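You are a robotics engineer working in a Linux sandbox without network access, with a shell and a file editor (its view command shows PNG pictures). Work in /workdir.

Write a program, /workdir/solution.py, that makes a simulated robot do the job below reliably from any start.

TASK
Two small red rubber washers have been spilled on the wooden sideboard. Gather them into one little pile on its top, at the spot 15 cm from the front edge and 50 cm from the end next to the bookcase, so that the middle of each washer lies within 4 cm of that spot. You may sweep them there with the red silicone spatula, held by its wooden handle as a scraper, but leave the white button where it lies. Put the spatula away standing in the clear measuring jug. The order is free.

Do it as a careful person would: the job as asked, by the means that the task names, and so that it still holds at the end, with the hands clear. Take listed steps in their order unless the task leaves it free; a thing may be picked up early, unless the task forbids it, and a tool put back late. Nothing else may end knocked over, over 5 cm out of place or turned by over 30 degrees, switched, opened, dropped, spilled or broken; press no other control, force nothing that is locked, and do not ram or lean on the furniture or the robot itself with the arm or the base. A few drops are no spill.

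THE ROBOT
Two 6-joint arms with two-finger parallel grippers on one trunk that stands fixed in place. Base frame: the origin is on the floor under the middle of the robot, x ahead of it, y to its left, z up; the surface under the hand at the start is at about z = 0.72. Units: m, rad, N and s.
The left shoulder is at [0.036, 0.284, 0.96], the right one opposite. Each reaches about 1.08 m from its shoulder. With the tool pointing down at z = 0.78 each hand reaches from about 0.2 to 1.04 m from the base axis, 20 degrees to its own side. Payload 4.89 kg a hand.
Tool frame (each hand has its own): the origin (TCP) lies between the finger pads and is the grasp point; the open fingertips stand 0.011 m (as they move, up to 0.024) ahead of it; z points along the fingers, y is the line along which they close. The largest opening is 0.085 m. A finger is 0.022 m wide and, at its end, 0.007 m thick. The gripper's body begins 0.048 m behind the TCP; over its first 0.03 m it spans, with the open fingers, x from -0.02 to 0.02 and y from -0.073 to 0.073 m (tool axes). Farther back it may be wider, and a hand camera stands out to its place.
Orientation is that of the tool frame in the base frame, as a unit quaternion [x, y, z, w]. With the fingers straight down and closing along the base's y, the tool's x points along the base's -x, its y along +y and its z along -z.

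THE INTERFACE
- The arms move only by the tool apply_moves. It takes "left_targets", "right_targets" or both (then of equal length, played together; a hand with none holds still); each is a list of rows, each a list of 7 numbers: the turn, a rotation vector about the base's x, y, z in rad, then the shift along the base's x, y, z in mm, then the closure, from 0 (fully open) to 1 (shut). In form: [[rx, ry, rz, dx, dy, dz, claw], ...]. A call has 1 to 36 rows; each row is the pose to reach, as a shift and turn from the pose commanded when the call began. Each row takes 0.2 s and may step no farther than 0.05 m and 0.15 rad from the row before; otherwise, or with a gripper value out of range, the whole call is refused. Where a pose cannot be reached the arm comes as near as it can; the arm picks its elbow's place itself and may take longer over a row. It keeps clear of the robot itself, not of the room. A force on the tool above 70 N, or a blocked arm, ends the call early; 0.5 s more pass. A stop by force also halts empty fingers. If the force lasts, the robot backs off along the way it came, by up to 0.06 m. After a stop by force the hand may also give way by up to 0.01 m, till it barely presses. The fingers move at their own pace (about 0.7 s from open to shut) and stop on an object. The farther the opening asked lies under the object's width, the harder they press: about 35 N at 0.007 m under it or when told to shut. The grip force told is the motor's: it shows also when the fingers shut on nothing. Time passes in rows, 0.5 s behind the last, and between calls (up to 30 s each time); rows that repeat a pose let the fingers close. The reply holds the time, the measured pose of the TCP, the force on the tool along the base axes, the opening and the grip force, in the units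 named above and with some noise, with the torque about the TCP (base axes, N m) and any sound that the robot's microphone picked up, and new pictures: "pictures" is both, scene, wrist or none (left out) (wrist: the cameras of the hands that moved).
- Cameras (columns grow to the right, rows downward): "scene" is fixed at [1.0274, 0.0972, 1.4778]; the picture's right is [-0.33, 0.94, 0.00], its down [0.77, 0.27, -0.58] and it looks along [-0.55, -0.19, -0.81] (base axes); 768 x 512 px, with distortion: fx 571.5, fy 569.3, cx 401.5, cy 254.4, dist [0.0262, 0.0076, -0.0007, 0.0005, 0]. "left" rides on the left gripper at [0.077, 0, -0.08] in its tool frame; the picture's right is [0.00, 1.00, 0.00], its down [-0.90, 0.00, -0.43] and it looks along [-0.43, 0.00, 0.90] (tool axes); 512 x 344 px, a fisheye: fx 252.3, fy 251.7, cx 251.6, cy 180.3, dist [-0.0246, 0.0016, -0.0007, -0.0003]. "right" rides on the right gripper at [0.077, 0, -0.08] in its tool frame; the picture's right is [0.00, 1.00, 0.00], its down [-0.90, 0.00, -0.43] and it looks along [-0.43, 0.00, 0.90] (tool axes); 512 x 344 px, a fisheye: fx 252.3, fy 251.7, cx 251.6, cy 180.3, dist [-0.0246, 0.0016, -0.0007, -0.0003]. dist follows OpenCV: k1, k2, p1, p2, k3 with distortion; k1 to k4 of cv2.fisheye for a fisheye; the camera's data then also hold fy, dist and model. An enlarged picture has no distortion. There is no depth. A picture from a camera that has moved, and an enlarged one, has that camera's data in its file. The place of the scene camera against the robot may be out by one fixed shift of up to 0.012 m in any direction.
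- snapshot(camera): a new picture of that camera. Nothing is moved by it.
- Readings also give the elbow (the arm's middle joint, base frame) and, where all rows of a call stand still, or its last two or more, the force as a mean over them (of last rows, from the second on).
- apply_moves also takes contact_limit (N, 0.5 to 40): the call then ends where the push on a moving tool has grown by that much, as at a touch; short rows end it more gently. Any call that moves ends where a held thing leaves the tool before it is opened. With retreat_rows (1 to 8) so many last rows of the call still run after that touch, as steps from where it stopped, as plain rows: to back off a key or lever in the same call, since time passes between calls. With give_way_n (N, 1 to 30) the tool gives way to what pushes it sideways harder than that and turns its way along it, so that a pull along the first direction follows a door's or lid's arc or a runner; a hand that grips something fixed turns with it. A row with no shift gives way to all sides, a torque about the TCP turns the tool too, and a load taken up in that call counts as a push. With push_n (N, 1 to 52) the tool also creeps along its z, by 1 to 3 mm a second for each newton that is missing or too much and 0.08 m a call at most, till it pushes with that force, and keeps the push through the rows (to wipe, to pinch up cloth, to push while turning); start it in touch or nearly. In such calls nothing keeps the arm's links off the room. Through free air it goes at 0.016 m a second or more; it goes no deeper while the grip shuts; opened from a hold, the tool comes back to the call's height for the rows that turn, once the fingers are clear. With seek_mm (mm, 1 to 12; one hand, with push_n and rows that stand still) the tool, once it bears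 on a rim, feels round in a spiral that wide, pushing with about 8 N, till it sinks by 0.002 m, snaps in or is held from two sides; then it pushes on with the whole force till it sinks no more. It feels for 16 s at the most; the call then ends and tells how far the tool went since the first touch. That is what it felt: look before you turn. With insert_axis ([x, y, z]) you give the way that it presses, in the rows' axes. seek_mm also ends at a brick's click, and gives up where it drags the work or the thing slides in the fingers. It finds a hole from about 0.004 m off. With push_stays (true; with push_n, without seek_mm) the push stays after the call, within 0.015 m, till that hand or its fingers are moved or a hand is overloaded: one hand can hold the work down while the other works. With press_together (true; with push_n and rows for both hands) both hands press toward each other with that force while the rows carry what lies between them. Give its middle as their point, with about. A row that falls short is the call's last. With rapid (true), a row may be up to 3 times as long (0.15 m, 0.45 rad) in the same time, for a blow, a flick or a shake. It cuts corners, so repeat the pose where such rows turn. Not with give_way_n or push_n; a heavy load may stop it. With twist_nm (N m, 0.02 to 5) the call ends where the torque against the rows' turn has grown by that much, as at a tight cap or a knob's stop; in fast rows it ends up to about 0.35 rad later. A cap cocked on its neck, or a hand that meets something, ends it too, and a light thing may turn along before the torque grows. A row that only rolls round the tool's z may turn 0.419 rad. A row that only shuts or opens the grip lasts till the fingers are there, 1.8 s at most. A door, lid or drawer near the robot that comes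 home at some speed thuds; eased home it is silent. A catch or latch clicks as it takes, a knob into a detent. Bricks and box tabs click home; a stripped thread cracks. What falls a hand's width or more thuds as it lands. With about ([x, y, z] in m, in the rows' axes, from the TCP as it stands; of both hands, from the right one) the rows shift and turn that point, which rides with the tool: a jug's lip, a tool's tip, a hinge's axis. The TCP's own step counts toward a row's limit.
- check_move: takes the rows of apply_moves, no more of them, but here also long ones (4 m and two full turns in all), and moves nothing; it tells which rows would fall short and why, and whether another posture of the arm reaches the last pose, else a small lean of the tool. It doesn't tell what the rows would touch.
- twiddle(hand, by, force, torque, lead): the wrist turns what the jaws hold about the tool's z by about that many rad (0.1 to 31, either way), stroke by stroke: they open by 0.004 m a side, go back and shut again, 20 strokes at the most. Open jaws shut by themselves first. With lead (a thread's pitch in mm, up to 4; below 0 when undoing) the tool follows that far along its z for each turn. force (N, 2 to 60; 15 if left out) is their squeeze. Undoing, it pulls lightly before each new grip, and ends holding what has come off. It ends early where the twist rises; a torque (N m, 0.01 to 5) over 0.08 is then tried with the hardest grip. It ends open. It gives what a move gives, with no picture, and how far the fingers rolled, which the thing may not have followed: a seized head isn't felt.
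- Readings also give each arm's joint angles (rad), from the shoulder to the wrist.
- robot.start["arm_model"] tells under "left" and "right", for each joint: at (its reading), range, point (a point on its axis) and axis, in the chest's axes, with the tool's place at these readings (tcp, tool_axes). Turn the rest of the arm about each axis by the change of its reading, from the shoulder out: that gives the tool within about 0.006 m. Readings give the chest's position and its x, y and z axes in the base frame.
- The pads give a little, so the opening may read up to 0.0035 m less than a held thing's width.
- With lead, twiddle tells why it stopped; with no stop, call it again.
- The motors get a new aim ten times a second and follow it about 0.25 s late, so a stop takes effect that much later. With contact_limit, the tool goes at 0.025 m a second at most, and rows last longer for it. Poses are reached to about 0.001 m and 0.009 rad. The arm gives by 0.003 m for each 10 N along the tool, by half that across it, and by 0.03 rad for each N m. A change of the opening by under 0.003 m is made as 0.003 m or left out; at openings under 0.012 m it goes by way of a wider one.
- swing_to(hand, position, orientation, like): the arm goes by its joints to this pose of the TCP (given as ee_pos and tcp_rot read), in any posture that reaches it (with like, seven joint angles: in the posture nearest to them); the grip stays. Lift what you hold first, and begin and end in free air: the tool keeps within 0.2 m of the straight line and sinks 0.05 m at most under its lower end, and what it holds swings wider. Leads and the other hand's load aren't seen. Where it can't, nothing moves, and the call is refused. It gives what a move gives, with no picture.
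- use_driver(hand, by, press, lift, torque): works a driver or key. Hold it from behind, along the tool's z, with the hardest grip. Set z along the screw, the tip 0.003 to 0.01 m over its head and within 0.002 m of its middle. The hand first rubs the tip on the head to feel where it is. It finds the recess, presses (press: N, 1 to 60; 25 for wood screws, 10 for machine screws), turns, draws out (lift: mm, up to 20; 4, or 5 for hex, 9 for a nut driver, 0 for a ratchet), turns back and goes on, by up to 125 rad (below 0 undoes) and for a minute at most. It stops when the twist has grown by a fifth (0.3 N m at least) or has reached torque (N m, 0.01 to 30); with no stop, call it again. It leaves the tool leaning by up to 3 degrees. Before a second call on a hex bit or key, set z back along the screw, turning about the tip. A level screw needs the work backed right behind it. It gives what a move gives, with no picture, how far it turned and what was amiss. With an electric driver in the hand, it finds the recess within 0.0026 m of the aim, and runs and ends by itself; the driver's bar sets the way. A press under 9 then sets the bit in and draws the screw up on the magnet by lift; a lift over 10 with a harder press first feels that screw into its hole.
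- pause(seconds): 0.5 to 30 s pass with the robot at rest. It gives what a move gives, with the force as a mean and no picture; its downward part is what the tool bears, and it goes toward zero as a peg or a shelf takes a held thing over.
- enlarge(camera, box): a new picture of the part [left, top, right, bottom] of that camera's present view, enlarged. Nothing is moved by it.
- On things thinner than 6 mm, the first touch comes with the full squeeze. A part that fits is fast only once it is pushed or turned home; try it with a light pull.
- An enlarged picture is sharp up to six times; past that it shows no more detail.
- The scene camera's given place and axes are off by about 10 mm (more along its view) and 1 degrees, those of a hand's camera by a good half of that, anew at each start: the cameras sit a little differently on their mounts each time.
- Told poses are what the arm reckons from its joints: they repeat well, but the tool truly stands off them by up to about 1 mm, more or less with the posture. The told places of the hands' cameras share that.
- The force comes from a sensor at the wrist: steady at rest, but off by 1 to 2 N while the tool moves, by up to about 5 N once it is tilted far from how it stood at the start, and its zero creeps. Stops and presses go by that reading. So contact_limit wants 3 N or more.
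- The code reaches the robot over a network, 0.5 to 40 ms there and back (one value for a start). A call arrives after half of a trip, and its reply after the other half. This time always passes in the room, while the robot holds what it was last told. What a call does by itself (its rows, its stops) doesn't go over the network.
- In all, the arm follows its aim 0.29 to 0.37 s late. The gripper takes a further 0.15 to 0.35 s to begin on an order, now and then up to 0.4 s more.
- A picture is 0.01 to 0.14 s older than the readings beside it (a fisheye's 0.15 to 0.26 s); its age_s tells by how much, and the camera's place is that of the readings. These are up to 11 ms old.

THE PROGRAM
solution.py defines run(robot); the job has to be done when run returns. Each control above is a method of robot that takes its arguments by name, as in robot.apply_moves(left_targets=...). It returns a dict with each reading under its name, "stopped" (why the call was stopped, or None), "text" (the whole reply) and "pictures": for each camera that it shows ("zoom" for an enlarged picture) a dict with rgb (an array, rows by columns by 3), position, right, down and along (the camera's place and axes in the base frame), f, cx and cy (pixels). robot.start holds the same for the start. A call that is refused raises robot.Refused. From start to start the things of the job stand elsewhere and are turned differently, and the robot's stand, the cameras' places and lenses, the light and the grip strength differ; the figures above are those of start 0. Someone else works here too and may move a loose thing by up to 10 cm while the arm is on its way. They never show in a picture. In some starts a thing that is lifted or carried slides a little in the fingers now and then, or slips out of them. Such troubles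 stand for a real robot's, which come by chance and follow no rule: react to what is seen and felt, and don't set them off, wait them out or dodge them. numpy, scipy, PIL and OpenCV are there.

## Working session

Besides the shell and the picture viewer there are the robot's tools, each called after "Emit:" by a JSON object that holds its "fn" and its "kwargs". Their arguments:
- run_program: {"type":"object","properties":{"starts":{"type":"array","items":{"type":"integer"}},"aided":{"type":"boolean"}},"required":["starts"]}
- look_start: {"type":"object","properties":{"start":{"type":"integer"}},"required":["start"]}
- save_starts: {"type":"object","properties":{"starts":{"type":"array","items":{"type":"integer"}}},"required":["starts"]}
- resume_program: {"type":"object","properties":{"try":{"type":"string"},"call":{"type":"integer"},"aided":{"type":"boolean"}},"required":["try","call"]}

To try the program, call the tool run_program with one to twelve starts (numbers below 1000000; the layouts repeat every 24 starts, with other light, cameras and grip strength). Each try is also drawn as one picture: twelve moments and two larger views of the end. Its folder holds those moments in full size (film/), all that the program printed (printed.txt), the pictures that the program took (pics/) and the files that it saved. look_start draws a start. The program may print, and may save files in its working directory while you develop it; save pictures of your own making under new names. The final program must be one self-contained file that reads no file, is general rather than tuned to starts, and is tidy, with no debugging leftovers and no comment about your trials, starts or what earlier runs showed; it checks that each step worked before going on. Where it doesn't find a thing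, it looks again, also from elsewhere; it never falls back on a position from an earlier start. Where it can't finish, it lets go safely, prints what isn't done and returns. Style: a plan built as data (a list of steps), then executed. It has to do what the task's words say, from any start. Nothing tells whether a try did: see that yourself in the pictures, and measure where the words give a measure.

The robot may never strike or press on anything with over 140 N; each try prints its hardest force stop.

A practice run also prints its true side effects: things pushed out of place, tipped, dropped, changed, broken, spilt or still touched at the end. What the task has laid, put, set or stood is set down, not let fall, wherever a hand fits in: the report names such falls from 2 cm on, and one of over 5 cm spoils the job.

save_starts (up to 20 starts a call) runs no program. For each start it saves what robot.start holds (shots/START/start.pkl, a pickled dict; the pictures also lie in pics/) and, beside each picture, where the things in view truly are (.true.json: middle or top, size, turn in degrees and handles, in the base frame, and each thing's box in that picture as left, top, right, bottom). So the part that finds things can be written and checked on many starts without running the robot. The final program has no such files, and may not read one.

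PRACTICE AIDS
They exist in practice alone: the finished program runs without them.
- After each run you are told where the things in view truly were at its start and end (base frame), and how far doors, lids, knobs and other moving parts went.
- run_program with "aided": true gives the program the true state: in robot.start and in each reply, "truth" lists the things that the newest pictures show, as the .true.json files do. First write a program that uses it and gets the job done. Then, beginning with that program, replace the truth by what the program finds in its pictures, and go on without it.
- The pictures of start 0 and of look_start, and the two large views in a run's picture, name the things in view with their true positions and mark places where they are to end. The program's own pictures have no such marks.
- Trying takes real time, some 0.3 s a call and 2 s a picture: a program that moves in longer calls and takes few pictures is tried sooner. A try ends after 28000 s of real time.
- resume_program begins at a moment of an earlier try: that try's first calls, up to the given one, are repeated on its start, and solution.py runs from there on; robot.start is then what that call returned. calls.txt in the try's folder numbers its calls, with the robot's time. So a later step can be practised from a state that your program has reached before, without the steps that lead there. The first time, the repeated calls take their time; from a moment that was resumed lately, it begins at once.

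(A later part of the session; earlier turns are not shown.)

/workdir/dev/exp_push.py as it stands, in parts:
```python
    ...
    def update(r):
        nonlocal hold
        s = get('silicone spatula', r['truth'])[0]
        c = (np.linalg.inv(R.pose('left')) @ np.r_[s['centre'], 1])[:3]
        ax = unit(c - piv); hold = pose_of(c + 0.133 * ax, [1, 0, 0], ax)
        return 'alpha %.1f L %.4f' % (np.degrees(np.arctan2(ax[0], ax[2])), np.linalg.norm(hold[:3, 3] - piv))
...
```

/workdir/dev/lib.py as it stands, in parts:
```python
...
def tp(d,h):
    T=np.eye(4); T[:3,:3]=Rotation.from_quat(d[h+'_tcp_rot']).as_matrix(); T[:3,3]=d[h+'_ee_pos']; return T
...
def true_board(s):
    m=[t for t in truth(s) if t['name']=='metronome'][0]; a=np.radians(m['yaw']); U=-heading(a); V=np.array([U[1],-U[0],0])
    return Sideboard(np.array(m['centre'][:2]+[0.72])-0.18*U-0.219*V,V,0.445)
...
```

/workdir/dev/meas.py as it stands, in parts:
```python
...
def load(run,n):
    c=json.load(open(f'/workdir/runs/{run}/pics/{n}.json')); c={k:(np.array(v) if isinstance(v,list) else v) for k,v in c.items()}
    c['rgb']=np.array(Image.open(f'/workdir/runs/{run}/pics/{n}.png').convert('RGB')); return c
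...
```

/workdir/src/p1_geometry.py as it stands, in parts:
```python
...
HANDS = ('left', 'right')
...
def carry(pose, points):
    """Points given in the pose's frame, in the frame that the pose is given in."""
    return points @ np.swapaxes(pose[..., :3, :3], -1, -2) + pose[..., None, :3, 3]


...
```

```bash
cd /workdir && export OMP_NUM_THREADS=1 && cat > /tmp/q.py <<'E'
exec(open('/workdir/dev/lib.py').read())
np.set_printoptions(legacy='1.25',suppress=True,linewidth=200)
log=pickle.load(open('/workdir/runs/011_start13/log.pkl','rb'))
T=true_board(13)
last=None
for i,(n,k,r) in enumerate(log):
    if i in (86,87,127,128,155,156,183,184): print(i,{a:b for a,b in r.items() if a in('stopped','left_grip_width','left_grip_force','sound','sounds','left_wrist_torque')}, len(k.get('left_targets',[])))
    for t in r.get('truth') or []:
        if 'metronome' in t['name']:
            s=json.dumps({a:b for a,b in t.items() if a not in('box','boxes')})
            if s!=last: print(i,s[:400])
            last=s
print([a for a in log[87][2]])
E
python3 /tmp/q.py; ls runs/011_start13 runs/011_start13/film; grep -n -i "slip\|left the\|thud" runs/011_start13/calls.txt | head
```

```text
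0 {"name": "metronome rod", "centre": [0.486, -0.373, 0.855], "moves": "turns", "axis": [0.71, -0.71, 0.0], "pivot": [0.487, -0.374, 0.76], "now": 0.0, "shut_open": [-32.0, 32.0]}
0 {"name": "metronome", "centre": [0.53, -0.417, 0.825], "size": [0.113, 0.113, 0.21], "yaw": -135.0, "tilt": 0, "foot_top_z": [0.72, 0.93]}
0 {"name": "metronome catch", "centre": [0.481, -0.368, 0.782], "handles": [[0.477, -0.364, 0.782]], "moves": "slides", "axis": [0.0, 0.0, -1.0], "now": 0.0, "shut_open": [0.0, 0.04]}
0 {"name": "metronome key", "centre": [0.476, -0.471, 0.75], "handles": [[0.475, -0.472, 0.75]], "moves": "turns", "axis": [0.71, 0.71, 0.0], "pivot": [0.491, -0.457, 0.75], "now": 0.0, "shut_open": [0.0, 360.0]}
10 {"name": "metronome rod", "centre": [0.486, -0.373, 0.855], "moves": "turns", "axis": [0.71, -0.71, 0.0], "pivot": [0.487, -0.374, 0.76], "now": 0.0, "shut_open": [-32.0, 32.0]}
10 {"name": "metronome catch", "centre": [0.481, -0.368, 0.782], "handles": [[0.477, -0.364, 0.782]], "moves": "slides", "axis": [0.0, 0.0, -1.0], "now": 0.0, "shut_open": [0.0, 0.04]}
10 {"name": "metronome", "centre": [0.53, -0.417, 0.825], "size": [0.113, 0.113, 0.21], "yaw": -135.0, "tilt": 0, "foot_top_z": [0.72, 0.93]}
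11 {"name": "metronome rod", "centre": [0.486, -0.373, 0.855], "moves": "turns", "axis": [0.71, -0.71, 0.0], "pivot": [0.487, -0.374, 0.76], "now": 0.0, "shut_open": [-32.0, 32.0]}
11 {"name": "metronome catch", "centre": [0.481, -0.368, 0.782], "handles": [[0.477, -0.364, 0.782]], "moves": "slides", "axis": [0.0, 0.0, -1.0], "now": 0.0, "shut_open": [0.0, 0.04]}
11 {"name": "metronome", "centre": [0.53, -0.417, 0.825], "size": [0.113, 0.113, 0.21], "yaw": -135.0, "tilt": 0, "foot_top_z": [0.72, 0.93]}
12 {"name": "metronome rod", "centre": [0.486, -0.373, 0.855], "moves": "turns", "axis": [0.71, -0.71, 0.0], "pivot": [0.487, -0.374, 0.76], "now": 0.0, "shut_open": [-32.0, 32.0]}
12 {"name": "metronome catch", "centre": [0.481, -0.368, 0.782], "handles": [[0.477, -0.364, 0.782]], "moves": "slides", "axis": [0.0, 0.0, -1.0], "now": 0.0, "shut_open": [0.0, 0.04]}
12 {"name": "metronome", "centre": [0.53, -0.417, 0.825], "size": [0.113, 0.113, 0.21], "yaw": -135.0, "tilt": 0, "foot_top_z": [0.72, 0.93]}
13 {"name": "metronome rod", "centre": [0.486, -0.373, 0.855], "moves": "turns", "axis": [0.71, -0.71, 0.0], "pivot": [0.487, -0.374, 0.76], "now": 0.0, "shut_open": [-32.0, 32.0]}
13 {"name": "metronome catch", "centre": [0.481, -0.368, 0.782], "handles": [[0.477, -0.364, 0.782]], "moves": "slides", "axis": [0.0, 0.0, -1.0], "now": 0.0, "shut_open": [0.0, 0.04]}
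13 {"name": "metronome", "centre": [0.53, -0.417, 0.825], "size": [0.113, 0.113, 0.21], "yaw": -135.0, "tilt": 0, "foot_top_z": [0.72, 0.93]}
14 {"name": "metronome rod", "centre": [0.486, -0.373, 0.855], "moves": "turns", "axis": [0.71, -0.71, 0.0], "pivot": [0.487, -0.374, 0.76], "now": 0.0, "shut_open": [-32.0, 32.0]}
14 {"name": "metronome catch", "centre": [0.481, -0.368, 0.782], "handles": [[0.477, -0.364, 0.782]], "moves": "slides", "axis": [0.0, 0.0, -1.0], "now": 0.0, "shut_open": [0.0, 0.04]}
14 {"name": "metronome", "centre": [0.53, -0.417, 0.825], "size": [0.113, 0.113, 0.21], "yaw": -135.0, "tilt": 0, "foot_top_z": [0.72, 0.93]}
15 {"name": "metronome rod", "centre": [0.486, -0.373, 0.855], "moves": "turns", "axis": [0.71, -0.71, 0.0], "pivot": [0.487, -0.374, 0.76], "now": 0.0, "shut_open": [-32.0, 32.0]}
15 {"name": "metronome catch", "centre": [0.481, -0.368, 0.782], "handles": [[0.477, -0.364, 0.782]], "moves": "slides", "axis": [0.0, 0.0, -1.0], "now": 0.0, "shut_open": [0.0, 0.04]}
15 {"name": "metronome", "centre": [0.53, -0.417, 0.825], "size": [0.113, 0.113, 0.21], "yaw": -135.0, "tilt": 0, "foot_top_z": [0.72, 0.93]}
16 {"name": "metronome rod", "centre": [0.486, -0.373, 0.855], "moves": "turns", "axis": [0.71, -0.71, 0.0], "pivot": [0.487, -0.374, 0.76], "now": 0.0, "shut_open": [-32.0, 32.0]}
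16 {"name": "metronome catch", "centre": [0.481, -0.368, 0.782], "handles": [[0.477, -0.364, 0.782]], "moves": "slides", "axis": [0.0, 0.0, -1.0], "now": 0.0, "shut_open": [0.0, 0.04]}
16 {"name": "metronome", "centre": [0.53, -0.417, 0.825], "size": [0.113, 0.113, 0.21], "yaw": -135.0, "tilt": 0, "foot_top_z": [0.72, 0.93]}
17 {"name": "metronome rod", "centre": [0.486, -0.373, 0.855], "moves": "turns", "axis": [0.71, -0.71, 0.0], "pivot": [0.487, -0.374, 0.76], "now": 0.0, "shut_open": [-32.0, 32.0]}
17 {"name": "metronome catch", "centre": [0.481, -0.368, 0.782], "handles": [[0.477, -0.364, 0.782]], "moves": "slides", "axis": [0.0, 0.0, -1.0], "now": 0.0, "shut_open": [0.0, 0.04]}
17 {"name": "metronome", "centre": [0.53, -0.417, 0.825], "size": [0.113, 0.113, 0.21], "yaw": -135.0, "tilt": 0, "foot_top_z": [0.72, 0.93]}
18 {"name": "metronome rod", "centre": [0.486, -0.373, 0.855], "moves": "turns", "axis": [0.71, -0.71, 0.0], "pivot": [0.487, -0.374, 0.76], "now": 0.0, "shut_open": [-32.0, 32.0]}
18 {"name": "metronome catch", "centre": [0.481, -0.368, 0.782], "handles": [[0.477, -0.364, 0.782]], "moves": "slides", "axis": [0.0, 0.0, -1.0], "now": 0.0, "shut_open": [0.0, 0.04]}
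18 {"name": "metronome", "centre": [0.53, -0.417, 0.825], "size": [0.113, 0.113, 0.21], "yaw": -135.0, "tilt": 0, "foot_top_z": [0.72, 0.93]}
19 {"name": "metronome rod", "centre": [0.486, -0.373, 0.855], "moves": "turns", "axis": [0.71, -0.71, 0.0], "pivot": [0.487, -0.374, 0.76], "now": 0.0, "shut_open": [-32.0, 32.0]}
19 {"name": "metronome catch", "centre": [0.481, -0.368, 0.782], "handles": [[0.477, -0.364, 0.782]], "moves": "slides", "axis": [0.0, 0.0, -1.0], "now": 0.0, "shut_open": [0.0, 0.04]}
19 {"name": "metronome", "centre": [0.53, -0.417, 0.825], "size": [0.113, 0.113, 0.21], "yaw": -135.0, "tilt": 0, "foot_top_z": [0.72, 0.93]}
20 {"name": "metronome catch", "centre": [0.481, -0.368, 0.782], "handles": [[0.477, -0.364, 0.782]], "moves": "slides", "axis": [0.0, 0.0, -1.0], "now": 0.0, "shut_open": [0.0, 0.04]}
20 {"name": "metronome rod", "centre": [0.486, -0.373, 0.855], "moves": "turns", "axis": [0.71, -0.71, 0.0], "pivot": [0.487, -0.374, 0.76], "now": 0.0, "shut_open": [-32.0, 32.0]}
20 {"name": "metronome", "centre": [0.53, -0.417, 0.825], "size": [0.113, 0.113, 0.21], "yaw": -135.0, "tilt": 0, "foot_top_z": [0.72, 0.93]}
21 {"name": "metronome catch", "centre": [0.481, -0.368, 0.782], "handles": [[0.477, -0.364, 0.782]], "moves": "slides", "axis": [0.0, 0.0, -1.0], "now": 0.0, "shut_open": [0.0, 0.04]}
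21 {"name": "metronome", "centre": [0.53, -0.417, 0.825], "size": [0.113, 0.113, 0.21], "yaw": -135.0, "tilt": 0, "foot_top_z": [0.72, 0.93]}
21 {"name": "metronome rod", "centre": [0.486, -0.373, 0.855], "moves": "turns", "axis": [0.71, -0.71, 0.0], "pivot": [0.487, -0.374, 0.76], "now": 0.0, "shut_open": [-32.0, 32.0]}
22 {"name": "metronome catch", "centre": [0.481, -0.368, 0.782], "handles": [[0.477, -0.364, 0.782]], "moves": "slides", "axis": [0.0, 0.0, -1.0], "now": 0.0, "shut_open": [0.0, 0.04]}
22 {"name": "metronome", "centre": [0.53, -0.417, 0.825], "size": [0.113, 0.113, 0.21], "yaw": -135.0, "tilt": 0, "foot_top_z": [0.72, 0.93]}
22 {"name": "metronome rod", "centre": [0.486, -0.373, 0.855], "moves": "turns", "axis": [0.71, -0.71, 0.0], "pivot": [0.487, -0.374, 0.76], "now": 0.0, "shut_open": [-32.0, 32.0]}
23 {"name": "metronome catch", "centre": [0.481, -0.368, 0.782], "handles": [[0.477, -0.364, 0.782]], "moves": "slides", "axis": [0.0, 0.0, -1.0], "now": 0.0, "shut_open": [0.0, 0.04]}
23 {"name": "metronome rod", "centre": [0.486, -0.373, 0.855], "moves": "turns", "axis": [0.71, -0.71, 0.0], "pivot": [0.487, -0.374, 0.76], "now": 0.0, "shut_open": [-32.0, 32.0]}
23 {"name": "metronome", "centre": [0.53, -0.417, 0.825], "size": [0.113, 0.113, 0.21], "yaw": -135.0, "tilt": 0, "foot_top_z": [0.72, 0.93]}
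24 {"name": "metronome catch", "centre": [0.481, -0.368, 0.782], "handles": [[0.477, -0.364, 0.782]], "moves": "slides", "axis": [0.0, 0.0, -1.0], "now": 0.0, "shut_open": [0.0, 0.04]}
24 {"name": "metronome rod", "centre": [0.486, -0.373, 0.855], "moves": "turns", "axis": [0.71, -0.71, 0.0], "pivot": [0.487, -0.374, 0.76], "now": 0.0, "shut_open": [-32.0, 32.0]}
24 {"name": "metronome", "centre": [0.53, -0.417, 0.825], "size": [0.113, 0.113, 0.21], "yaw": -135.0, "tilt": 0, "foot_top_z": [0.72, 0.93]}
25 {"name": "metronome catch", "centre": [0.481, -0.368, 0.782], "handles": [[0.477, -0.364, 0.782]], "moves": "slides", "axis": [0.0, 0.0, -1.0], "now": 0.0, "shut_open": [0.0, 0.04]}
25 {"name": "metronome rod", "centre": [0.486, -0.373, 0.855], "moves": "turns", "axis": [0.71, -0.71, 0.0], "pivot": [0.487, -0.374, 0.76], "now": 0.0, "shut_open": [-32.0, 32.0]}
25 {"name": "metronome", "centre": [0.53, -0.417, 0.825], "size": [0.113, 0.113, 0.21], "yaw": -135.0, "tilt": 0, "foot_top_z": [0.72, 0.93]}
26 {"name": "metronome catch", "centre": [0.481, -0.368, 0.782], "handles": [[0.477, -0.364, 0.782]], "moves": "slides", "axis": [0.0, 0.0, -1.0], "now": 0.0, "shut_open": [0.0, 0.04]}
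26 {"name": "metronome rod", "centre": [0.486, -0.373, 0.855], "moves": "turns", "axis": [0.71, -0.71, 0.0], "pivot": [0.487, -0.374, 0.76], "now": 0.0, "shut_open": [-32.0, 32.0]}
26 {"name": "metronome", "centre": [0.53, -0.417, 0.825], "size": [0.113, 0.113, 0.21], "yaw": -135.0, "tilt": 0, "foot_top_z": [0.72, 0.93]}
27 {"name": "metronome catch", "centre": [0.481, -0.368, 0.782], "handles": [[0.477, -0.364, 0.782]], "moves": "slides", "axis": [0.0, 0.0, -1.0], "now": 0.0, "shut_open": [0.0, 0.04]}
27 {"name": "metronome rod", "centre": [0.486, -0.373, 0.855], "moves": "turns", "axis": [0.71, -0.71, 0.0], "pivot": [0.487, -0.374, 0.76], "now": 0.0, "shut_open": [-32.0, 32.0]}
27 {"name": "metronome", "centre": [0.53, -0.417, 0.825], "size": [0.113, 0.113, 0.21], "yaw": -135.0, "tilt": 0, "foot_top_z": [0.72, 0.93]}
28 {"name": "metronome catch", "centre": [0.481, -0.368, 0.782], "handles": [[0.477, -0.364, 0.782]], "moves": "slides", "axis": [0.0, 0.0, -1.0], "now": 0.0, "shut_open": [0.0, 0.04]}
28 {"name": "metronome rod", "centre": [0.486, -0.373, 0.855], "moves": "turns", "axis": [0.71, -0.71, 0.0], "pivot": [0.487, -0.374, 0.76], "now": 0.0, "shut_open": [-32.0, 32.0]}
28 {"name": "metronome", "centre": [0.53, -0.417, 0.825], "size": [0.113, 0.113, 0.21], "yaw": -135.0, "tilt": 0, "foot_top_z": [0.72, 0.93]}
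29 {"name": "metronome catch", "centre": [0.481, -0.368, 0.782], "handles": [[0.477, -0.364, 0.782]], "moves": "slides", "axis": [0.0, 0.0, -1.0], "now": 0.0, "shut_open": [0.0, 0.04]}
29 {"name": "metronome rod", "centre": [0.486, -0.373, 0.855], "moves": "turns", "axis": [0.71, -0.71, 0.0], "pivot": [0.487, -0.374, 0.76], "now": 0.0, "shut_open": [-32.0, 32.0]}
29 {"name": "metronome", "centre": [0.53, -0.417, 0.825], "size": [0.113, 0.113, 0.21], "yaw": -135.0, "tilt": 0, "foot_top_z": [0.72, 0.93]}
30 {"name": "metronome catch", "centre": [0.481, -0.368, 0.782], "handles": [[0.477, -0.364, 0.782]], "moves": "slides", "axis": [0.0, 0.0, -1.0], "now": 0.0, "shut_open": [0.0, 0.04]}
30 {"name": "metronome rod", "centre": [0.486, -0.373, 0.855], "moves": "turns", "axis": [0.71, -0.71, 0.0], "pivot": [0.487, -0.374, 0.76], "now": 0.0, "shut_open": [-32.0, 32.0]}
30 {"name": "metronome", "centre": [0.53, -0.417, 0.825], "size": [0.113, 0.113, 0.21], "yaw": -135.0, "tilt": 0, "foot_top_z": [0.72, 0.93]}
31 {"name": "metronome catch", "centre": [0.481, -0.368, 0.782], "handles": [[0.477, -0.364, 0.782]], "moves": "slides", "axis": [0.0, 0.0, -1.0], "now": 0.0, "shut_open": [0.0, 0.04]}
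31 {"name": "metronome rod", "centre": [0.486, -0.373, 0.855], "moves": "turns", "axis": [0.71, -0.71, 0.0], "pivot": [0.487, -0.374, 0.76], "now": 0.0, "shut_open": [-32.0, 32.0]}
31 {"name": "metronome", "centre": [0.53, -0.417, 0.825], "size": [0.113, 0.113, 0.21], "yaw": -135.0, "tilt": 0, "foot_top_z": [0.72, 0.93]}
32 {"name": "metronome catch", "centre": [0.481, -0.368, 0.782], "handles": [[0.477, -0.364, 0.782]], "moves": "slides", "axis": [0.0, 0.0, -1.0], "now": 0.0, "shut_open": [0.0, 0.04]}
32 {"name": "metronome rod", "centre": [0.486, -0.373, 0.855], "moves": "turns", "axis": [0.71, -0.71, 0.0], "pivot": [0.487, -0.374, 0.76], "now": 0.0, "shut_open": [-32.0, 32.0]}
33 {"name": "metronome catch", "centre": [0.481, -0.368, 0.782], "handles": [[0.477, -0.364, 0.782]], "moves": "slides", "axis": [0.0, 0.0, -1.0], "now": 0.0, "shut_open": [0.0, 0.04]}
33 {"name": "metronome rod", "centre": [0.486, -0.373, 0.855], "moves": "turns", "axis": [0.71, -0.71, 0.0], "pivot": [0.487, -0.374, 0.76], "now": 0.0, "shut_open": [-32.0, 32.0]}
34 {"name": "metronome catch", "centre": [0.481, -0.368, 0.782], "handles": [[0.477, -0.364, 0.782]], "moves": "slides", "axis": [0.0, 0.0, -1.0], "now": 0.0, "shut_open": [0.0, 0.04]}
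34 {"name": "metronome rod", "centre": [0.486, -0.373, 0.855], "moves": "turns", "axis": [0.71, -0.71, 0.0], "pivot": [0.487, -0.374, 0.76], "now": 0.0, "shut_open": [-32.0, 32.0]}
35 {"name": "metronome catch", "centre": [0.481, -0.368, 0.782], "handles": [[0.477, -0.364, 0.782]], "moves": "slides", "axis": [0.0, 0.0, -1.0], "now": 0.0, "shut_open": [0.0, 0.04]}
35 {"name": "metronome rod", "centre": [0.486, -0.373, 0.855], "moves": "turns", "axis": [0.71, -0.71, 0.0], "pivot": [0.487, -0.374, 0.76], "now": 0.0, "shut_open": [-32.0, 32.0]}
36 {"name": "metronome catch", "centre": [0.481, -0.368, 0.782], "handles": [[0.477, -0.364, 0.782]], "moves": "slides", "axis": [0.0, 0.0, -1.0], "now": 0.0, "shut_open": [0.0, 0.04]}
39 {"name": "metronome rod", "centre": [0.486, -0.373, 0.855], "moves": "turns", "axis": [0.71, -0.71, 0.0], "pivot": [0.487, -0.374, 0.76], "now": 0.0, "shut_open": [-32.0, 32.0]}
40 {"name": "metronome catch", "centre": [0.481, -0.368, 0.782], "handles": [[0.477, -0.364, 0.782]], "moves": "slides", "axis": [0.0, 0.0, -1.0], "now": 0.0, "shut_open": [0.0, 0.04]}
40 {"name": "metronome rod", "centre": [0.486, -0.373, 0.855], "moves": "turns", "axis": [0.71, -0.71, 0.0], "pivot": [0.487, -0.374, 0.76], "now": 0.0, "shut_open": [-32.0, 32.0]}
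40 {"name": "metronome", "centre": [0.53, -0.417, 0.825], "size": [0.113, 0.113, 0.21], "yaw": -135.0, "tilt": 0, "foot_top_z": [0.72, 0.93]}
41 {"name": "metronome catch", "centre": [0.481, -0.368, 0.782], "handles": [[0.477, -0.364, 0.782]], "moves": "slides", "axis": [0.0, 0.0, -1.0], "now": 0.0, "shut_open": [0.0, 0.04]}
41 {"name": "metronome rod", "centre": [0.486, -0.373, 0.855], "moves": "turns", "axis": [0.71, -0.71, 0.0], "pivot": [0.487, -0.374, 0.76], "now": 0.0, "shut_open": [-32.0, 32.0]}
41 {"name": "metronome", "centre": [0.53, -0.417, 0.825], "size": [0.113, 0.113, 0.21], "yaw": -135.0, "tilt": 0, "foot_top_z": [0.72, 0.93]}
42 {"name": "metronome catch", "centre": [0.481, -0.368, 0.782], "handles": [[0.477, -0.364, 0.782]], "moves": "slides", "axis": [0.0, 0.0, -1.0], "now": 0.0, "shut_open": [0.0, 0.04]}
42 {"name": "metronome rod", "centre": [0.486, -0.373, 0.855], "moves": "turns", "axis": [0.71, -0.71, 0.0], "pivot": [0.487, -0.374, 0.76], "now": 0.0, "shut_open": [-32.0, 32.0]}
< truncated lines 89-637 >
198 {"name": "metronome rod", "centre": [0.486, -0.374, 0.855], "moves": "turns", "axis": [0.72, -0.7, 0.0], "pivot": [0.486, -0.375, 0.76], "now": -0.5, "shut_open": [-32.0, 32.0]}
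198 {"name": "metronome", "centre": [0.53, -0.418, 0.825], "size": [0.113, 0.113, 0.21], "yaw": -134.0, "tilt": 0, "foot_top_z": [0.72, 0.93]}
198 {"name": "metronome catch", "centre": [0.48, -0.369, 0.742], "handles": [[0.475, -0.365, 0.742]], "moves": "slides", "axis": [0.0, 0.0, -1.0], "now": 0.04, "shut_open": [0.0, 0.04]}
198 {"name": "metronome key", "centre": [0.477, -0.473, 0.75], "handles": [[0.476, -0.474, 0.75]], "moves": "turns", "axis": [0.7, 0.72, 0.0], "pivot": [0.491, -0.458, 0.75], "now": 0.0, "shut_open": [0.0, 360.0]}
199 {"name": "metronome rod", "centre": [0.486, -0.374, 0.855], "moves": "turns", "axis": [0.72, -0.7, 0.0], "pivot": [0.486, -0.375, 0.76], "now": -0.5, "shut_open": [-32.0, 32.0]}
199 {"name": "metronome", "centre": [0.53, -0.418, 0.825], "size": [0.113, 0.113, 0.21], "yaw": -134.0, "tilt": 0, "foot_top_z": [0.72, 0.93]}
199 {"name": "metronome catch", "centre": [0.48, -0.369, 0.742], "handles": [[0.475, -0.365, 0.742]], "moves": "slides", "axis": [0.0, 0.0, -1.0], "now": 0.04, "shut_open": [0.0, 0.04]}
199 {"name": "metronome key", "centre": [0.477, -0.473, 0.75], "handles": [[0.476, -0.474, 0.75]], "moves": "turns", "axis": [0.7, 0.72, 0.0], "pivot": [0.491, -0.458, 0.75], "now": 0.0, "shut_open": [0.0, 360.0]}
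200 {"name": "metronome rod", "centre": [0.486, -0.374, 0.855], "moves": "turns", "axis": [0.72, -0.7, 0.0], "pivot": [0.486, -0.375, 0.76], "now": -0.5, "shut_open": [-32.0, 32.0]}
200 {"name": "metronome", "centre": [0.53, -0.418, 0.825], "size": [0.113, 0.113, 0.21], "yaw": -134.0, "tilt": 0, "foot_top_z": [0.72, 0.93]}
200 {"name": "metronome catch", "centre": [0.48, -0.369, 0.742], "handles": [[0.475, -0.365, 0.742]], "moves": "slides", "axis": [0.0, 0.0, -1.0], "now": 0.04, "shut_open": [0.0, 0.04]}
200 {"name": "metronome key", "centre": [0.477, -0.473, 0.75], "handles": [[0.476, -0.474, 0.75]], "moves": "turns", "axis": [0.7, 0.72, 0.0], "pivot": [0.491, -0.458, 0.75], "now": 0.0, "shut_open": [0.0, 360.0]}
207 {"name": "metronome rod", "centre": [0.486, -0.374, 0.855], "moves": "turns", "axis": [0.72, -0.7, 0.0], "pivot": [0.486, -0.375, 0.76], "now": -0.5, "shut_open": [-32.0, 32.0]}
207 {"name": "metronome catch", "centre": [0.48, -0.369, 0.742], "handles": [[0.475, -0.365, 0.742]], "moves": "slides", "axis": [0.0, 0.0, -1.0], "now": 0.04, "shut_open": [0.0, 0.04]}
207 {"name": "metronome", "centre": [0.53, -0.418, 0.825], "size": [0.113, 0.113, 0.21], "yaw": -134.0, "tilt": 0, "foot_top_z": [0.72, 0.93]}
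208 {"name": "metronome rod", "centre": [0.486, -0.374, 0.855], "moves": "turns", "axis": [0.72, -0.7, 0.0], "pivot": [0.486, -0.375, 0.76], "now": -0.5, "shut_open": [-32.0, 32.0]}
208 {"name": "metronome catch", "centre": [0.48, -0.369, 0.742], "handles": [[0.475, -0.365, 0.742]], "moves": "slides", "axis": [0.0, 0.0, -1.0], "now": 0.04, "shut_open": [0.0, 0.04]}
208 {"name": "metronome", "centre": [0.53, -0.418, 0.825], "size": [0.113, 0.113, 0.21], "yaw": -134.0, "tilt": 0, "foot_top_z": [0.72, 0.93]}
209 {"name": "metronome rod", "centre": [0.486, -0.374, 0.855], "moves": "turns", "axis": [0.72, -0.7, 0.0], "pivot": [0.486, -0.375, 0.76], "now": -0.5, "shut_open": [-32.0, 32.0]}
209 {"name": "metronome catch", "centre": [0.48, -0.369, 0.742], "handles": [[0.475, -0.365, 0.742]], "moves": "slides", "axis": [0.0, 0.0, -1.0], "now": 0.04, "shut_open": [0.0, 0.04]}
209 {"name": "metronome", "centre": [0.53, -0.418, 0.825], "size": [0.113, 0.113, 0.21], "yaw": -134.0, "tilt": 0, "foot_top_z": [0.72, 0.93]}
210 {"name": "metronome rod", "centre": [0.486, -0.374, 0.855], "moves": "turns", "axis": [0.72, -0.7, 0.0], "pivot": [0.486, -0.375, 0.76], "now": -0.5, "shut_open": [-32.0, 32.0]}
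210 {"name": "metronome", "centre": [0.53, -0.418, 0.825], "size": [0.113, 0.113, 0.21], "yaw": -134.0, "tilt": 0, "foot_top_z": [0.72, 0.93]}
210 {"name": "metronome catch", "centre": [0.48, -0.369, 0.742], "handles": [[0.475, -0.365, 0.742]], "moves": "slides", "axis": [0.0, 0.0, -1.0], "now": 0.04, "shut_open": [0.0, 0.04]}
210 {"name": "metronome key", "centre": [0.477, -0.473, 0.75], "handles": [[0.476, -0.474, 0.75]], "moves": "turns", "axis": [0.7, 0.72, 0.0], "pivot": [0.491, -0.458, 0.75], "now": 0.0, "shut_open": [0.0, 360.0]}
211 {"name": "metronome rod", "centre": [0.486, -0.374, 0.855], "moves": "turns", "axis": [0.72, -0.7, 0.0], "pivot": [0.486, -0.375, 0.76], "now": -0.5, "shut_open": [-32.0, 32.0]}
211 {"name": "metronome", "centre": [0.53, -0.418, 0.825], "size": [0.113, 0.113, 0.21], "yaw": -134.0, "tilt": 0, "foot_top_z": [0.72, 0.93]}
211 {"name": "metronome catch", "centre": [0.48, -0.369, 0.742], "handles": [[0.475, -0.365, 0.742]], "moves": "slides", "axis": [0.0, 0.0, -1.0], "now": 0.04, "shut_open": [0.0, 0.04]}
211 {"name": "metronome key", "centre": [0.477, -0.473, 0.75], "handles": [[0.476, -0.474, 0.75]], "moves": "turns", "axis": [0.7, 0.72, 0.0], "pivot": [0.491, -0.458, 0.75], "now": 0.0, "shut_open": [0.0, 360.0]}
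212 {"name": "metronome rod", "centre": [0.486, -0.374, 0.855], "moves": "turns", "axis": [0.72, -0.7, 0.0], "pivot": [0.486, -0.375, 0.76], "now": -0.5, "shut_open": [-32.0, 32.0]}
212 {"name": "metronome", "centre": [0.53, -0.418, 0.825], "size": [0.113, 0.113, 0.21], "yaw": -134.0, "tilt": 0, "foot_top_z": [0.72, 0.93]}
212 {"name": "metronome catch", "centre": [0.48, -0.369, 0.742], "handles": [[0.475, -0.365, 0.742]], "moves": "slides", "axis": [0.0, 0.0, -1.0], "now": 0.04, "shut_open": [0.0, 0.04]}
212 {"name": "metronome key", "centre": [0.477, -0.473, 0.75], "handles": [[0.476, -0.474, 0.75]], "moves": "turns", "axis": [0.7, 0.72, 0.0], "pivot": [0.491, -0.458, 0.75], "now": 0.0, "shut_open": [0.0, 360.0]}
213 {"name": "metronome rod", "centre": [0.486, -0.374, 0.855], "moves": "turns", "axis": [0.72, -0.7, 0.0], "pivot": [0.486, -0.375, 0.76], "now": -0.5, "shut_open": [-32.0, 32.0]}
213 {"name": "metronome catch", "centre": [0.48, -0.369, 0.742], "handles": [[0.475, -0.365, 0.742]], "moves": "slides", "axis": [0.0, 0.0, -1.0], "now": 0.04, "shut_open": [0.0, 0.04]}
213 {"name": "metronome", "centre": [0.53, -0.418, 0.825], "size": [0.113, 0.113, 0.21], "yaw": -134.0, "tilt": 0, "foot_top_z": [0.72, 0.93]}
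214 {"name": "metronome rod", "centre": [0.486, -0.374, 0.855], "moves": "turns", "axis": [0.72, -0.7, 0.0], "pivot": [0.486, -0.375, 0.76], "now": -0.5, "shut_open": [-32.0, 32.0]}
214 {"name": "metronome catch", "centre": [0.48, -0.369, 0.742], "handles": [[0.475, -0.365, 0.742]], "moves": "slides", "axis": [0.0, 0.0, -1.0], "now": 0.04, "shut_open": [0.0, 0.04]}
214 {"name": "metronome", "centre": [0.53, -0.418, 0.825], "size": [0.113, 0.113, 0.21], "yaw": -134.0, "tilt": 0, "foot_top_z": [0.72, 0.93]}
215 {"name": "metronome rod", "centre": [0.486, -0.374, 0.855], "moves": "turns", "axis": [0.72, -0.7, 0.0], "pivot": [0.486, -0.375, 0.76], "now": -0.5, "shut_open": [-32.0, 32.0]}
215 {"name": "metronome catch", "centre": [0.48, -0.369, 0.742], "handles": [[0.475, -0.365, 0.742]], "moves": "slides", "axis": [0.0, 0.0, -1.0], "now": 0.04, "shut_open": [0.0, 0.04]}
215 {"name": "metronome", "centre": [0.53, -0.418, 0.825], "size": [0.113, 0.113, 0.21], "yaw": -134.0, "tilt": 0, "foot_top_z": [0.72, 0.93]}
222 {"name": "metronome rod", "centre": [0.486, -0.374, 0.855], "moves": "turns", "axis": [0.72, -0.7, 0.0], "pivot": [0.486, -0.375, 0.76], "now": -0.5, "shut_open": [-32.0, 32.0]}
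222 {"name": "metronome", "centre": [0.53, -0.418, 0.825], "size": [0.113, 0.113, 0.21], "yaw": -134.0, "tilt": 0, "foot_top_z": [0.72, 0.93]}
222 {"name": "metronome catch", "centre": [0.48, -0.369, 0.742], "handles": [[0.475, -0.365, 0.742]], "moves": "slides", "axis": [0.0, 0.0, -1.0], "now": 0.04, "shut_open": [0.0, 0.04]}
223 {"name": "metronome rod", "centre": [0.486, -0.374, 0.855], "moves": "turns", "axis": [0.72, -0.7, 0.0], "pivot": [0.486, -0.375, 0.76], "now": -0.5, "shut_open": [-32.0, 32.0]}
223 {"name": "metronome", "centre": [0.53, -0.418, 0.825], "size": [0.113, 0.113, 0.21], "yaw": -134.0, "tilt": 0, "foot_top_z": [0.72, 0.93]}
223 {"name": "metronome catch", "centre": [0.48, -0.369, 0.742], "handles": [[0.475, -0.365, 0.742]], "moves": "slides", "axis": [0.0, 0.0, -1.0], "now": 0.04, "shut_open": [0.0, 0.04]}
224 {"name": "metronome rod", "centre": [0.486, -0.374, 0.855], "moves": "turns", "axis": [0.72, -0.7, 0.0], "pivot": [0.486, -0.375, 0.76], "now": -0.5, "shut_open": [-32.0, 32.0]}
224 {"name": "metronome", "centre": [0.53, -0.418, 0.825], "size": [0.113, 0.113, 0.21], "yaw": -134.0, "tilt": 0, "foot_top_z": [0.72, 0.93]}
224 {"name": "metronome catch", "centre": [0.48, -0.369, 0.742], "handles": [[0.475, -0.365, 0.742]], "moves": "slides", "axis": [0.0, 0.0, -1.0], "now": 0.04, "shut_open": [0.0, 0.04]}
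225 {"name": "metronome rod", "centre": [0.486, -0.374, 0.855], "moves": "turns", "axis": [0.72, -0.7, 0.0], "pivot": [0.486, -0.375, 0.76], "now": -0.5, "shut_open": [-32.0, 32.0]}
225 {"name": "metronome", "centre": [0.53, -0.418, 0.825], "size": [0.113, 0.113, 0.21], "yaw": -134.0, "tilt": 0, "foot_top_z": [0.72, 0.93]}
225 {"name": "metronome catch", "centre": [0.48, -0.369, 0.742], "handles": [[0.475, -0.365, 0.742]], "moves": "slides", "axis": [0.0, 0.0, -1.0], "now": 0.04, "shut_open": [0.0, 0.04]}
225 {"name": "metronome key", "centre": [0.477, -0.473, 0.75], "handles": [[0.476, -0.474, 0.75]], "moves": "turns", "axis": [0.7, 0.72, 0.0], "pivot": [0.491, -0.458, 0.75], "now": 0.0, "shut_open": [0.0, 360.0]}
226 {"name": "metronome rod", "centre": [0.486, -0.374, 0.855], "moves": "turns", "axis": [0.72, -0.7, 0.0], "pivot": [0.486, -0.375, 0.76], "now": -0.5, "shut_open": [-32.0, 32.0]}
226 {"name": "metronome", "centre": [0.53, -0.418, 0.825], "size": [0.113, 0.113, 0.21], "yaw": -134.0, "tilt": 0, "foot_top_z": [0.72, 0.93]}
226 {"name": "metronome catch", "centre": [0.48, -0.369, 0.742], "handles": [[0.475, -0.365, 0.742]], "moves": "slides", "axis": [0.0, 0.0, -1.0], "now": 0.04, "shut_open": [0.0, 0.04]}
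226 {"name": "metronome key", "centre": [0.477, -0.473, 0.75], "handles": [[0.476, -0.474, 0.75]], "moves": "turns", "axis": [0.7, 0.72, 0.0], "pivot": [0.491, -0.458, 0.75], "now": 0.0, "shut_open": [0.0, 360.0]}
227 {"name": "metronome rod", "centre": [0.486, -0.374, 0.855], "moves": "turns", "axis": [0.72, -0.7, 0.0], "pivot": [0.486, -0.375, 0.76], "now": -0.5, "shut_open": [-32.0, 32.0]}
227 {"name": "metronome", "centre": [0.53, -0.418, 0.825], "size": [0.113, 0.113, 0.21], "yaw": -134.0, "tilt": 0, "foot_top_z": [0.72, 0.93]}
227 {"name": "metronome catch", "centre": [0.48, -0.369, 0.742], "handles": [[0.475, -0.365, 0.742]], "moves": "slides", "axis": [0.0, 0.0, -1.0], "now": 0.04, "shut_open": [0.0, 0.04]}
227 {"name": "metronome key", "centre": [0.477, -0.473, 0.75], "handles": [[0.476, -0.474, 0.75]], "moves": "turns", "axis": [0.7, 0.72, 0.0], "pivot": [0.491, -0.458, 0.75], "now": 0.0, "shut_open": [0.0, 360.0]}
228 {"name": "metronome rod", "centre": [0.486, -0.374, 0.855], "moves": "turns", "axis": [0.72, -0.7, 0.0], "pivot": [0.486, -0.375, 0.76], "now": -0.5, "shut_open": [-32.0, 32.0]}
228 {"name": "metronome catch", "centre": [0.48, -0.369, 0.742], "handles": [[0.475, -0.365, 0.742]], "moves": "slides", "axis": [0.0, 0.0, -1.0], "now": 0.04, "shut_open": [0.0, 0.04]}
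228 {"name": "metronome", "centre": [0.53, -0.418, 0.825], "size": [0.113, 0.113, 0.21], "yaw": -134.0, "tilt": 0, "foot_top_z": [0.72, 0.93]}
229 {"name": "metronome rod", "centre": [0.486, -0.374, 0.855], "moves": "turns", "axis": [0.72, -0.7, 0.0], "pivot": [0.486, -0.375, 0.76], "now": -0.5, "shut_open": [-32.0, 32.0]}
229 {"name": "metronome catch", "centre": [0.48, -0.369, 0.742], "handles": [[0.475, -0.365, 0.742]], "moves": "slides", "axis": [0.0, 0.0, -1.0], "now": 0.04, "shut_open": [0.0, 0.04]}
229 {"name": "metronome", "centre": [0.53, -0.418, 0.825], "size": [0.113, 0.113, 0.21], "yaw": -134.0, "tilt": 0, "foot_top_z": [0.72, 0.93]}
230 {"name": "metronome rod", "centre": [0.486, -0.374, 0.855], "moves": "turns", "axis": [0.72, -0.7, 0.0], "pivot": [0.486, -0.375, 0.76], "now": -0.5, "shut_open": [-32.0, 32.0]}
230 {"name": "metronome catch", "centre": [0.48, -0.369, 0.742], "handles": [[0.475, -0.365, 0.742]], "moves": "slides", "axis": [0.0, 0.0, -1.0], "now": 0.04, "shut_open": [0.0, 0.04]}
230 {"name": "metronome", "centre": [0.53, -0.418, 0.825], "size": [0.113, 0.113, 0.21], "yaw": -134.0, "tilt": 0, "foot_top_z": [0.72, 0.93]}
237 {"name": "metronome rod", "centre": [0.486, -0.374, 0.855], "moves": "turns", "axis": [0.72, -0.7, 0.0], "pivot": [0.486, -0.375, 0.76], "now": -0.5, "shut_open": [-32.0, 32.0]}
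237 {"name": "metronome", "centre": [0.53, -0.418, 0.825], "size": [0.113, 0.113, 0.21], "yaw": -134.0, "tilt": 0, "foot_top_z": [0.72, 0.93]}
237 {"name": "metronome catch", "centre": [0.48, -0.369, 0.742], "handles": [[0.475, -0.365, 0.742]], "moves": "slides", "axis": [0.0, 0.0, -1.0], "now": 0.04, "shut_open": [0.0, 0.04]}
238 {"name": "metronome rod", "centre": [0.486, -0.374, 0.855], "moves": "turns", "axis": [0.72, -0.7, 0.0], "pivot": [0.486, -0.375, 0.76], "now": -0.5, "shut_open": [-32.0, 32.0]}
238 {"name": "metronome", "centre": [0.53, -0.418, 0.825], "size": [0.113, 0.113, 0.21], "yaw": -134.0, "tilt": 0, "foot_top_z": [0.72, 0.93]}
238 {"name": "metronome catch", "centre": [0.48, -0.369, 0.742], "handles": [[0.475, -0.365, 0.742]], "moves": "slides", "axis": [0.0, 0.0, -1.0], "now": 0.04, "shut_open": [0.0, 0.04]}
239 {"name": "metronome rod", "centre": [0.486, -0.374, 0.855], "moves": "turns", "axis": [0.72, -0.7, 0.0], "pivot": [0.486, -0.375, 0.76], "now": -0.5, "shut_open": [-32.0, 32.0]}
239 {"name": "metronome", "centre": [0.53, -0.418, 0.825], "size": [0.113, 0.113, 0.21], "yaw": -134.0, "tilt": 0, "foot_top_z": [0.72, 0.93]}
239 {"name": "metronome catch", "centre": [0.48, -0.369, 0.742], "handles": [[0.475, -0.365, 0.742]], "moves": "slides", "axis": [0.0, 0.0, -1.0], "now": 0.04, "shut_open": [0.0, 0.04]}
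['stopped', 'clock', 'left_ee_pos', 'left_tcp_rot', 'left_force', 'left_wrist_torque', 'left_grip_width', 'left_grip_force', 'left_joint angles', 'left_elbow', 'right_ee_pos', 'right_tcp_rot', 'right_force', 'right_wrist_torque', 'right_grip_width', 'right_grip_force', 'right_joint angles', 'right_elbow', "left joints allow a turn about the tool's z of", 'chest position', 'chest axes', 'stopped in row 21 (left hand)', 'truth', 'pictures', 'state', 'stack']
runs/011_start13:
calls.txt
film
film.png
log.pkl
pics
printed.txt
solution.py

runs/011_start13/film:
00_0s.png
01_44s.png
02_91s.png
03_158s.png
04_224s.png
05_307s.png
06_401s.png
07_427s.png
08_443s.png
09_460s.png
10_476s.png
11_495s.png
```

```bash
cd /workdir && export OMP_NUM_THREADS=1 && cat > /tmp/q.py <<'E'
exec(open('/workdir/dev/lib.py').read())
np.set_printoptions(legacy='1.25',suppress=True,linewidth=200)
log=pickle.load(open('/workdir/runs/011_start13/log.pkl','rb'))
last=None
for i,(n,k,r) in enumerate(log):
    if i in (86,87,128,156,184): print(i,{a:b for a,b in r.items() if a.startswith('stopped') or a in('left_grip_width','left_grip_force','sound','sounds')}, len(k.get('left_targets',[])))
    for t in r.get('truth') or []:
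        if t['name']=='metronome catch':
            if t['now']!=last: print('catch',i,t['now'])
            last=t['now']
print(set(a for _,_,r in log for a in r if 'left_' not in a and 'right_' not in a and 'stopped in' not in a))
E
python3 /tmp/q.py; sed -n '85,90p' runs/011_start13/calls.txt | cut -c1-250
```

```text
catch 0 0.0
86 {'stopped': None, 'left_grip_width': 0.0173, 'left_grip_force': 35.8} 3
87 {'stopped': 'stopped in row 21 (left hand): the held thing left the tool; the commanded pose is now the measured one', 'left_grip_width': 0.0, 'left_grip_force': 28.7, 'stopped in row 21 (left hand)': 'the held thing left the tool; the commanded pose is now the measured one'} 24
catch 87 0.04
128 {'stopped': 'stopped in row 14 (left hand): the held thing left the tool; the commanded pose is now the measured one', 'left_grip_width': 0.0, 'left_grip_force': 28.7, 'stopped in row 14 (left hand)': 'the held thing left the tool; the commanded pose is now the measured one'} 14
156 {'stopped': 'stopped in row 5 (left hand): the held thing left the tool; the commanded pose is now the measured one', 'left_grip_width': 0.0, 'left_grip_force': 18.8, 'stopped in row 5 (left hand)': 'the held thing left the tool; the commanded pose is now the measured one'} 6
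184 {'stopped': 'stopped in row 11 (left hand): the held thing left the tool; the commanded pose is now the measured one', 'left_grip_width': 0.0, 'left_grip_force': 28.3, 'stopped in row 11 (left hand)': 'the held thing left the tool; the commanded pose is now the measured one'} 20
{'pictures', 'state', 'stopped', 'chest axes', 'arm_model', "left joints allow a turn about the tool's z of", 'heard', "right joints allow a turn about the tool's z of", 'clock', 'chest position', 'stack', 'truth', 'taken'}
85 206.0 s apply_moves
86 207.2 s apply_moves
87 211.7 s apply_moves
88 213.5 s apply_moves
89 217.7 s apply_moves
90 217.8 s snapshot
```

```bash
cd /workdir && export OMP_NUM_THREADS=1 && cat > dev/inhand.py <<'E'
"""inhand.py RUN: true spatula middle in the holder's tool frame whenever it changes"""
exec(open('/workdir/dev/lib.py').read())
np.set_printoptions(legacy='1.25',suppress=True,linewidth=200)
for run in sys.argv[1:]:
  log=pickle.load(open(f'/workdir/runs/{run}/log.pkl','rb')); d={}; last=None; print(run); shown=0
  for i,(n,k,r) in enumerate(log):
    d.update(r)
    if 'state' not in r or n=='snapshot': continue
    hs=[h for h,H in zip(HANDS,r['state']['holds']) if H is not None]
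    sp=[t for t in r.get('truth') or [] if t['name']=='silicone spatula']
    if not hs: last=None; continue
    if not sp: continue
    P=tp(d,hs[0]); c=1000*carry(np.linalg.inv(P),np.array([sp[0]['centre']]))[0]
    if last is None or np.linalg.norm(c-last)>1.8:
        print(' ',i,'new' if last is None else '   ',r['stack'][-3:-1],'t%.0f'%d['clock'],c.round(),'g',(-P[2,:3]).round(1),'w%.1f'%(1000*d[hs[0]+'_grip_width']),{a:b for a,b in sp[0].items() if a in('tilt',)},r.get('heard',''))
        last=c
E
python3 dev/inhand.py 011_start13 011_start0; python3 - <<'E'
import pickle
log=pickle.load(open('/workdir/runs/011_start13/log.pkl','rb'))
print([t for t in log[61][2]['truth'] if 'spat' in t['name']])
E
```

```text
011_start13
  23 new ['take_spatula', 'pick_up'] t46 [ 6.  0. 18.] g [-0. -0.  1.] w16.1 {'tilt': 0} 
  39 new ['take_spatula', 'pick_up'] t73 [40. -1. 85.] g [-0.9 -0.   0.5] w16.3 {'tilt': 8} 
  45     ['make_stroke', 'travel'] t91 [35. -0. 86.] g [ 0.3 -0.   1. ] w17.3 {'tilt': 82} 
  58     ['sweep', 'make_stroke'] t130 [31.  1. 86.] g [0.2 0.  1. ] w17.3 {'tilt': 82} 
  84     ['sweep', 'make_stroke'] t204 [23.  0. 85.] g [0.2 0.  1. ] w17.3 {'tilt': 83} 
  87     ['sweep', 'make_stroke'] t212 [-87. -15. 231.] g [0.2 0.  1. ] w0.0 {'tilt': 7} 
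  98 new ['take_spatula', 'pick_up'] t231 [-100.   -0.   19.] g [-0.  0.  1.] w16.3 {'tilt': 8} 
  114 new ['take_spatula', 'pick_up'] t262 [41.  0. 85.] g [-0.9  0.   0.5] w16.3 {'tilt': 8} 
  119     ['make_stroke', 'travel'] t277 [32. -0. 85.] g [0.2 0.  1. ] w16.3 {'tilt': 82} 
  124     ['sweep', 'make_stroke'] t290 [28.  1. 83.] g [ 0.2 -0.   1. ] w17.3 {'tilt': 85} 
  128     ['make_stroke', 'travel'] t298 [-81. -11. 245.] g [0.2 0.  1. ] w0.0 {'tilt': 9} thud
  140 new ['take_spatula', 'pick_up'] t320 [-78.  -1.  69.] g [0.5 0.  0.9] w17.3 {'tilt': 8} 
  156 new ['take_spatula', 'pick_up'] t351 [ -4.  -1. 106.] g [-0.9 -0.   0.5] w0.0 {'tilt': 1} 
  169 new ['take_spatula', 'pick_up'] t378 [41.  0. 85.] g [-0.9  0.   0.5] w16.8 {'tilt': 1} 
  175     ['make_stroke', 'travel'] t394 [35. -0. 84.] g [0.2 0.  1. ] w16.8 {'tilt': 79} 
  184     ['stand_in_jug', 'travel'] t416 [261.  17. 283.] g [ 0.5 -0.1  0.9] w0.0 {'tilt': 161} thud
011_start0
  24 new ['take_spatula', 'pick_up'] t54 [10. -2. 19.] g [ 0. -0.  1.] w16.0 {'tilt': 3} 
  41 new ['take_spatula', 'pick_up'] t90 [41.  0. 87.] g [-0.9  0.   0.5] w16.8 {'tilt': 4} 
  51     ['sweep', 'make_stroke'] t122 [39.  0. 87.] g [0.2 0.  1. ] w17.2 {'tilt': 78} 
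  66     ['sweep', 'make_stroke'] t165 [37.  0. 88.] g [0.2 0.  1. ] w17.6 {'tilt': 80} 
[{'name': 'silicone spatula', 'centre': [0.389, -0.364, 0.852], 'size': [0.266, 0.054, 0.013], 'yaw': 47.0, 'tilt': 82, 'foot_top_z': [0.719, 0.985], 'handles': [[0.385, -0.369, 0.901]]}]
```

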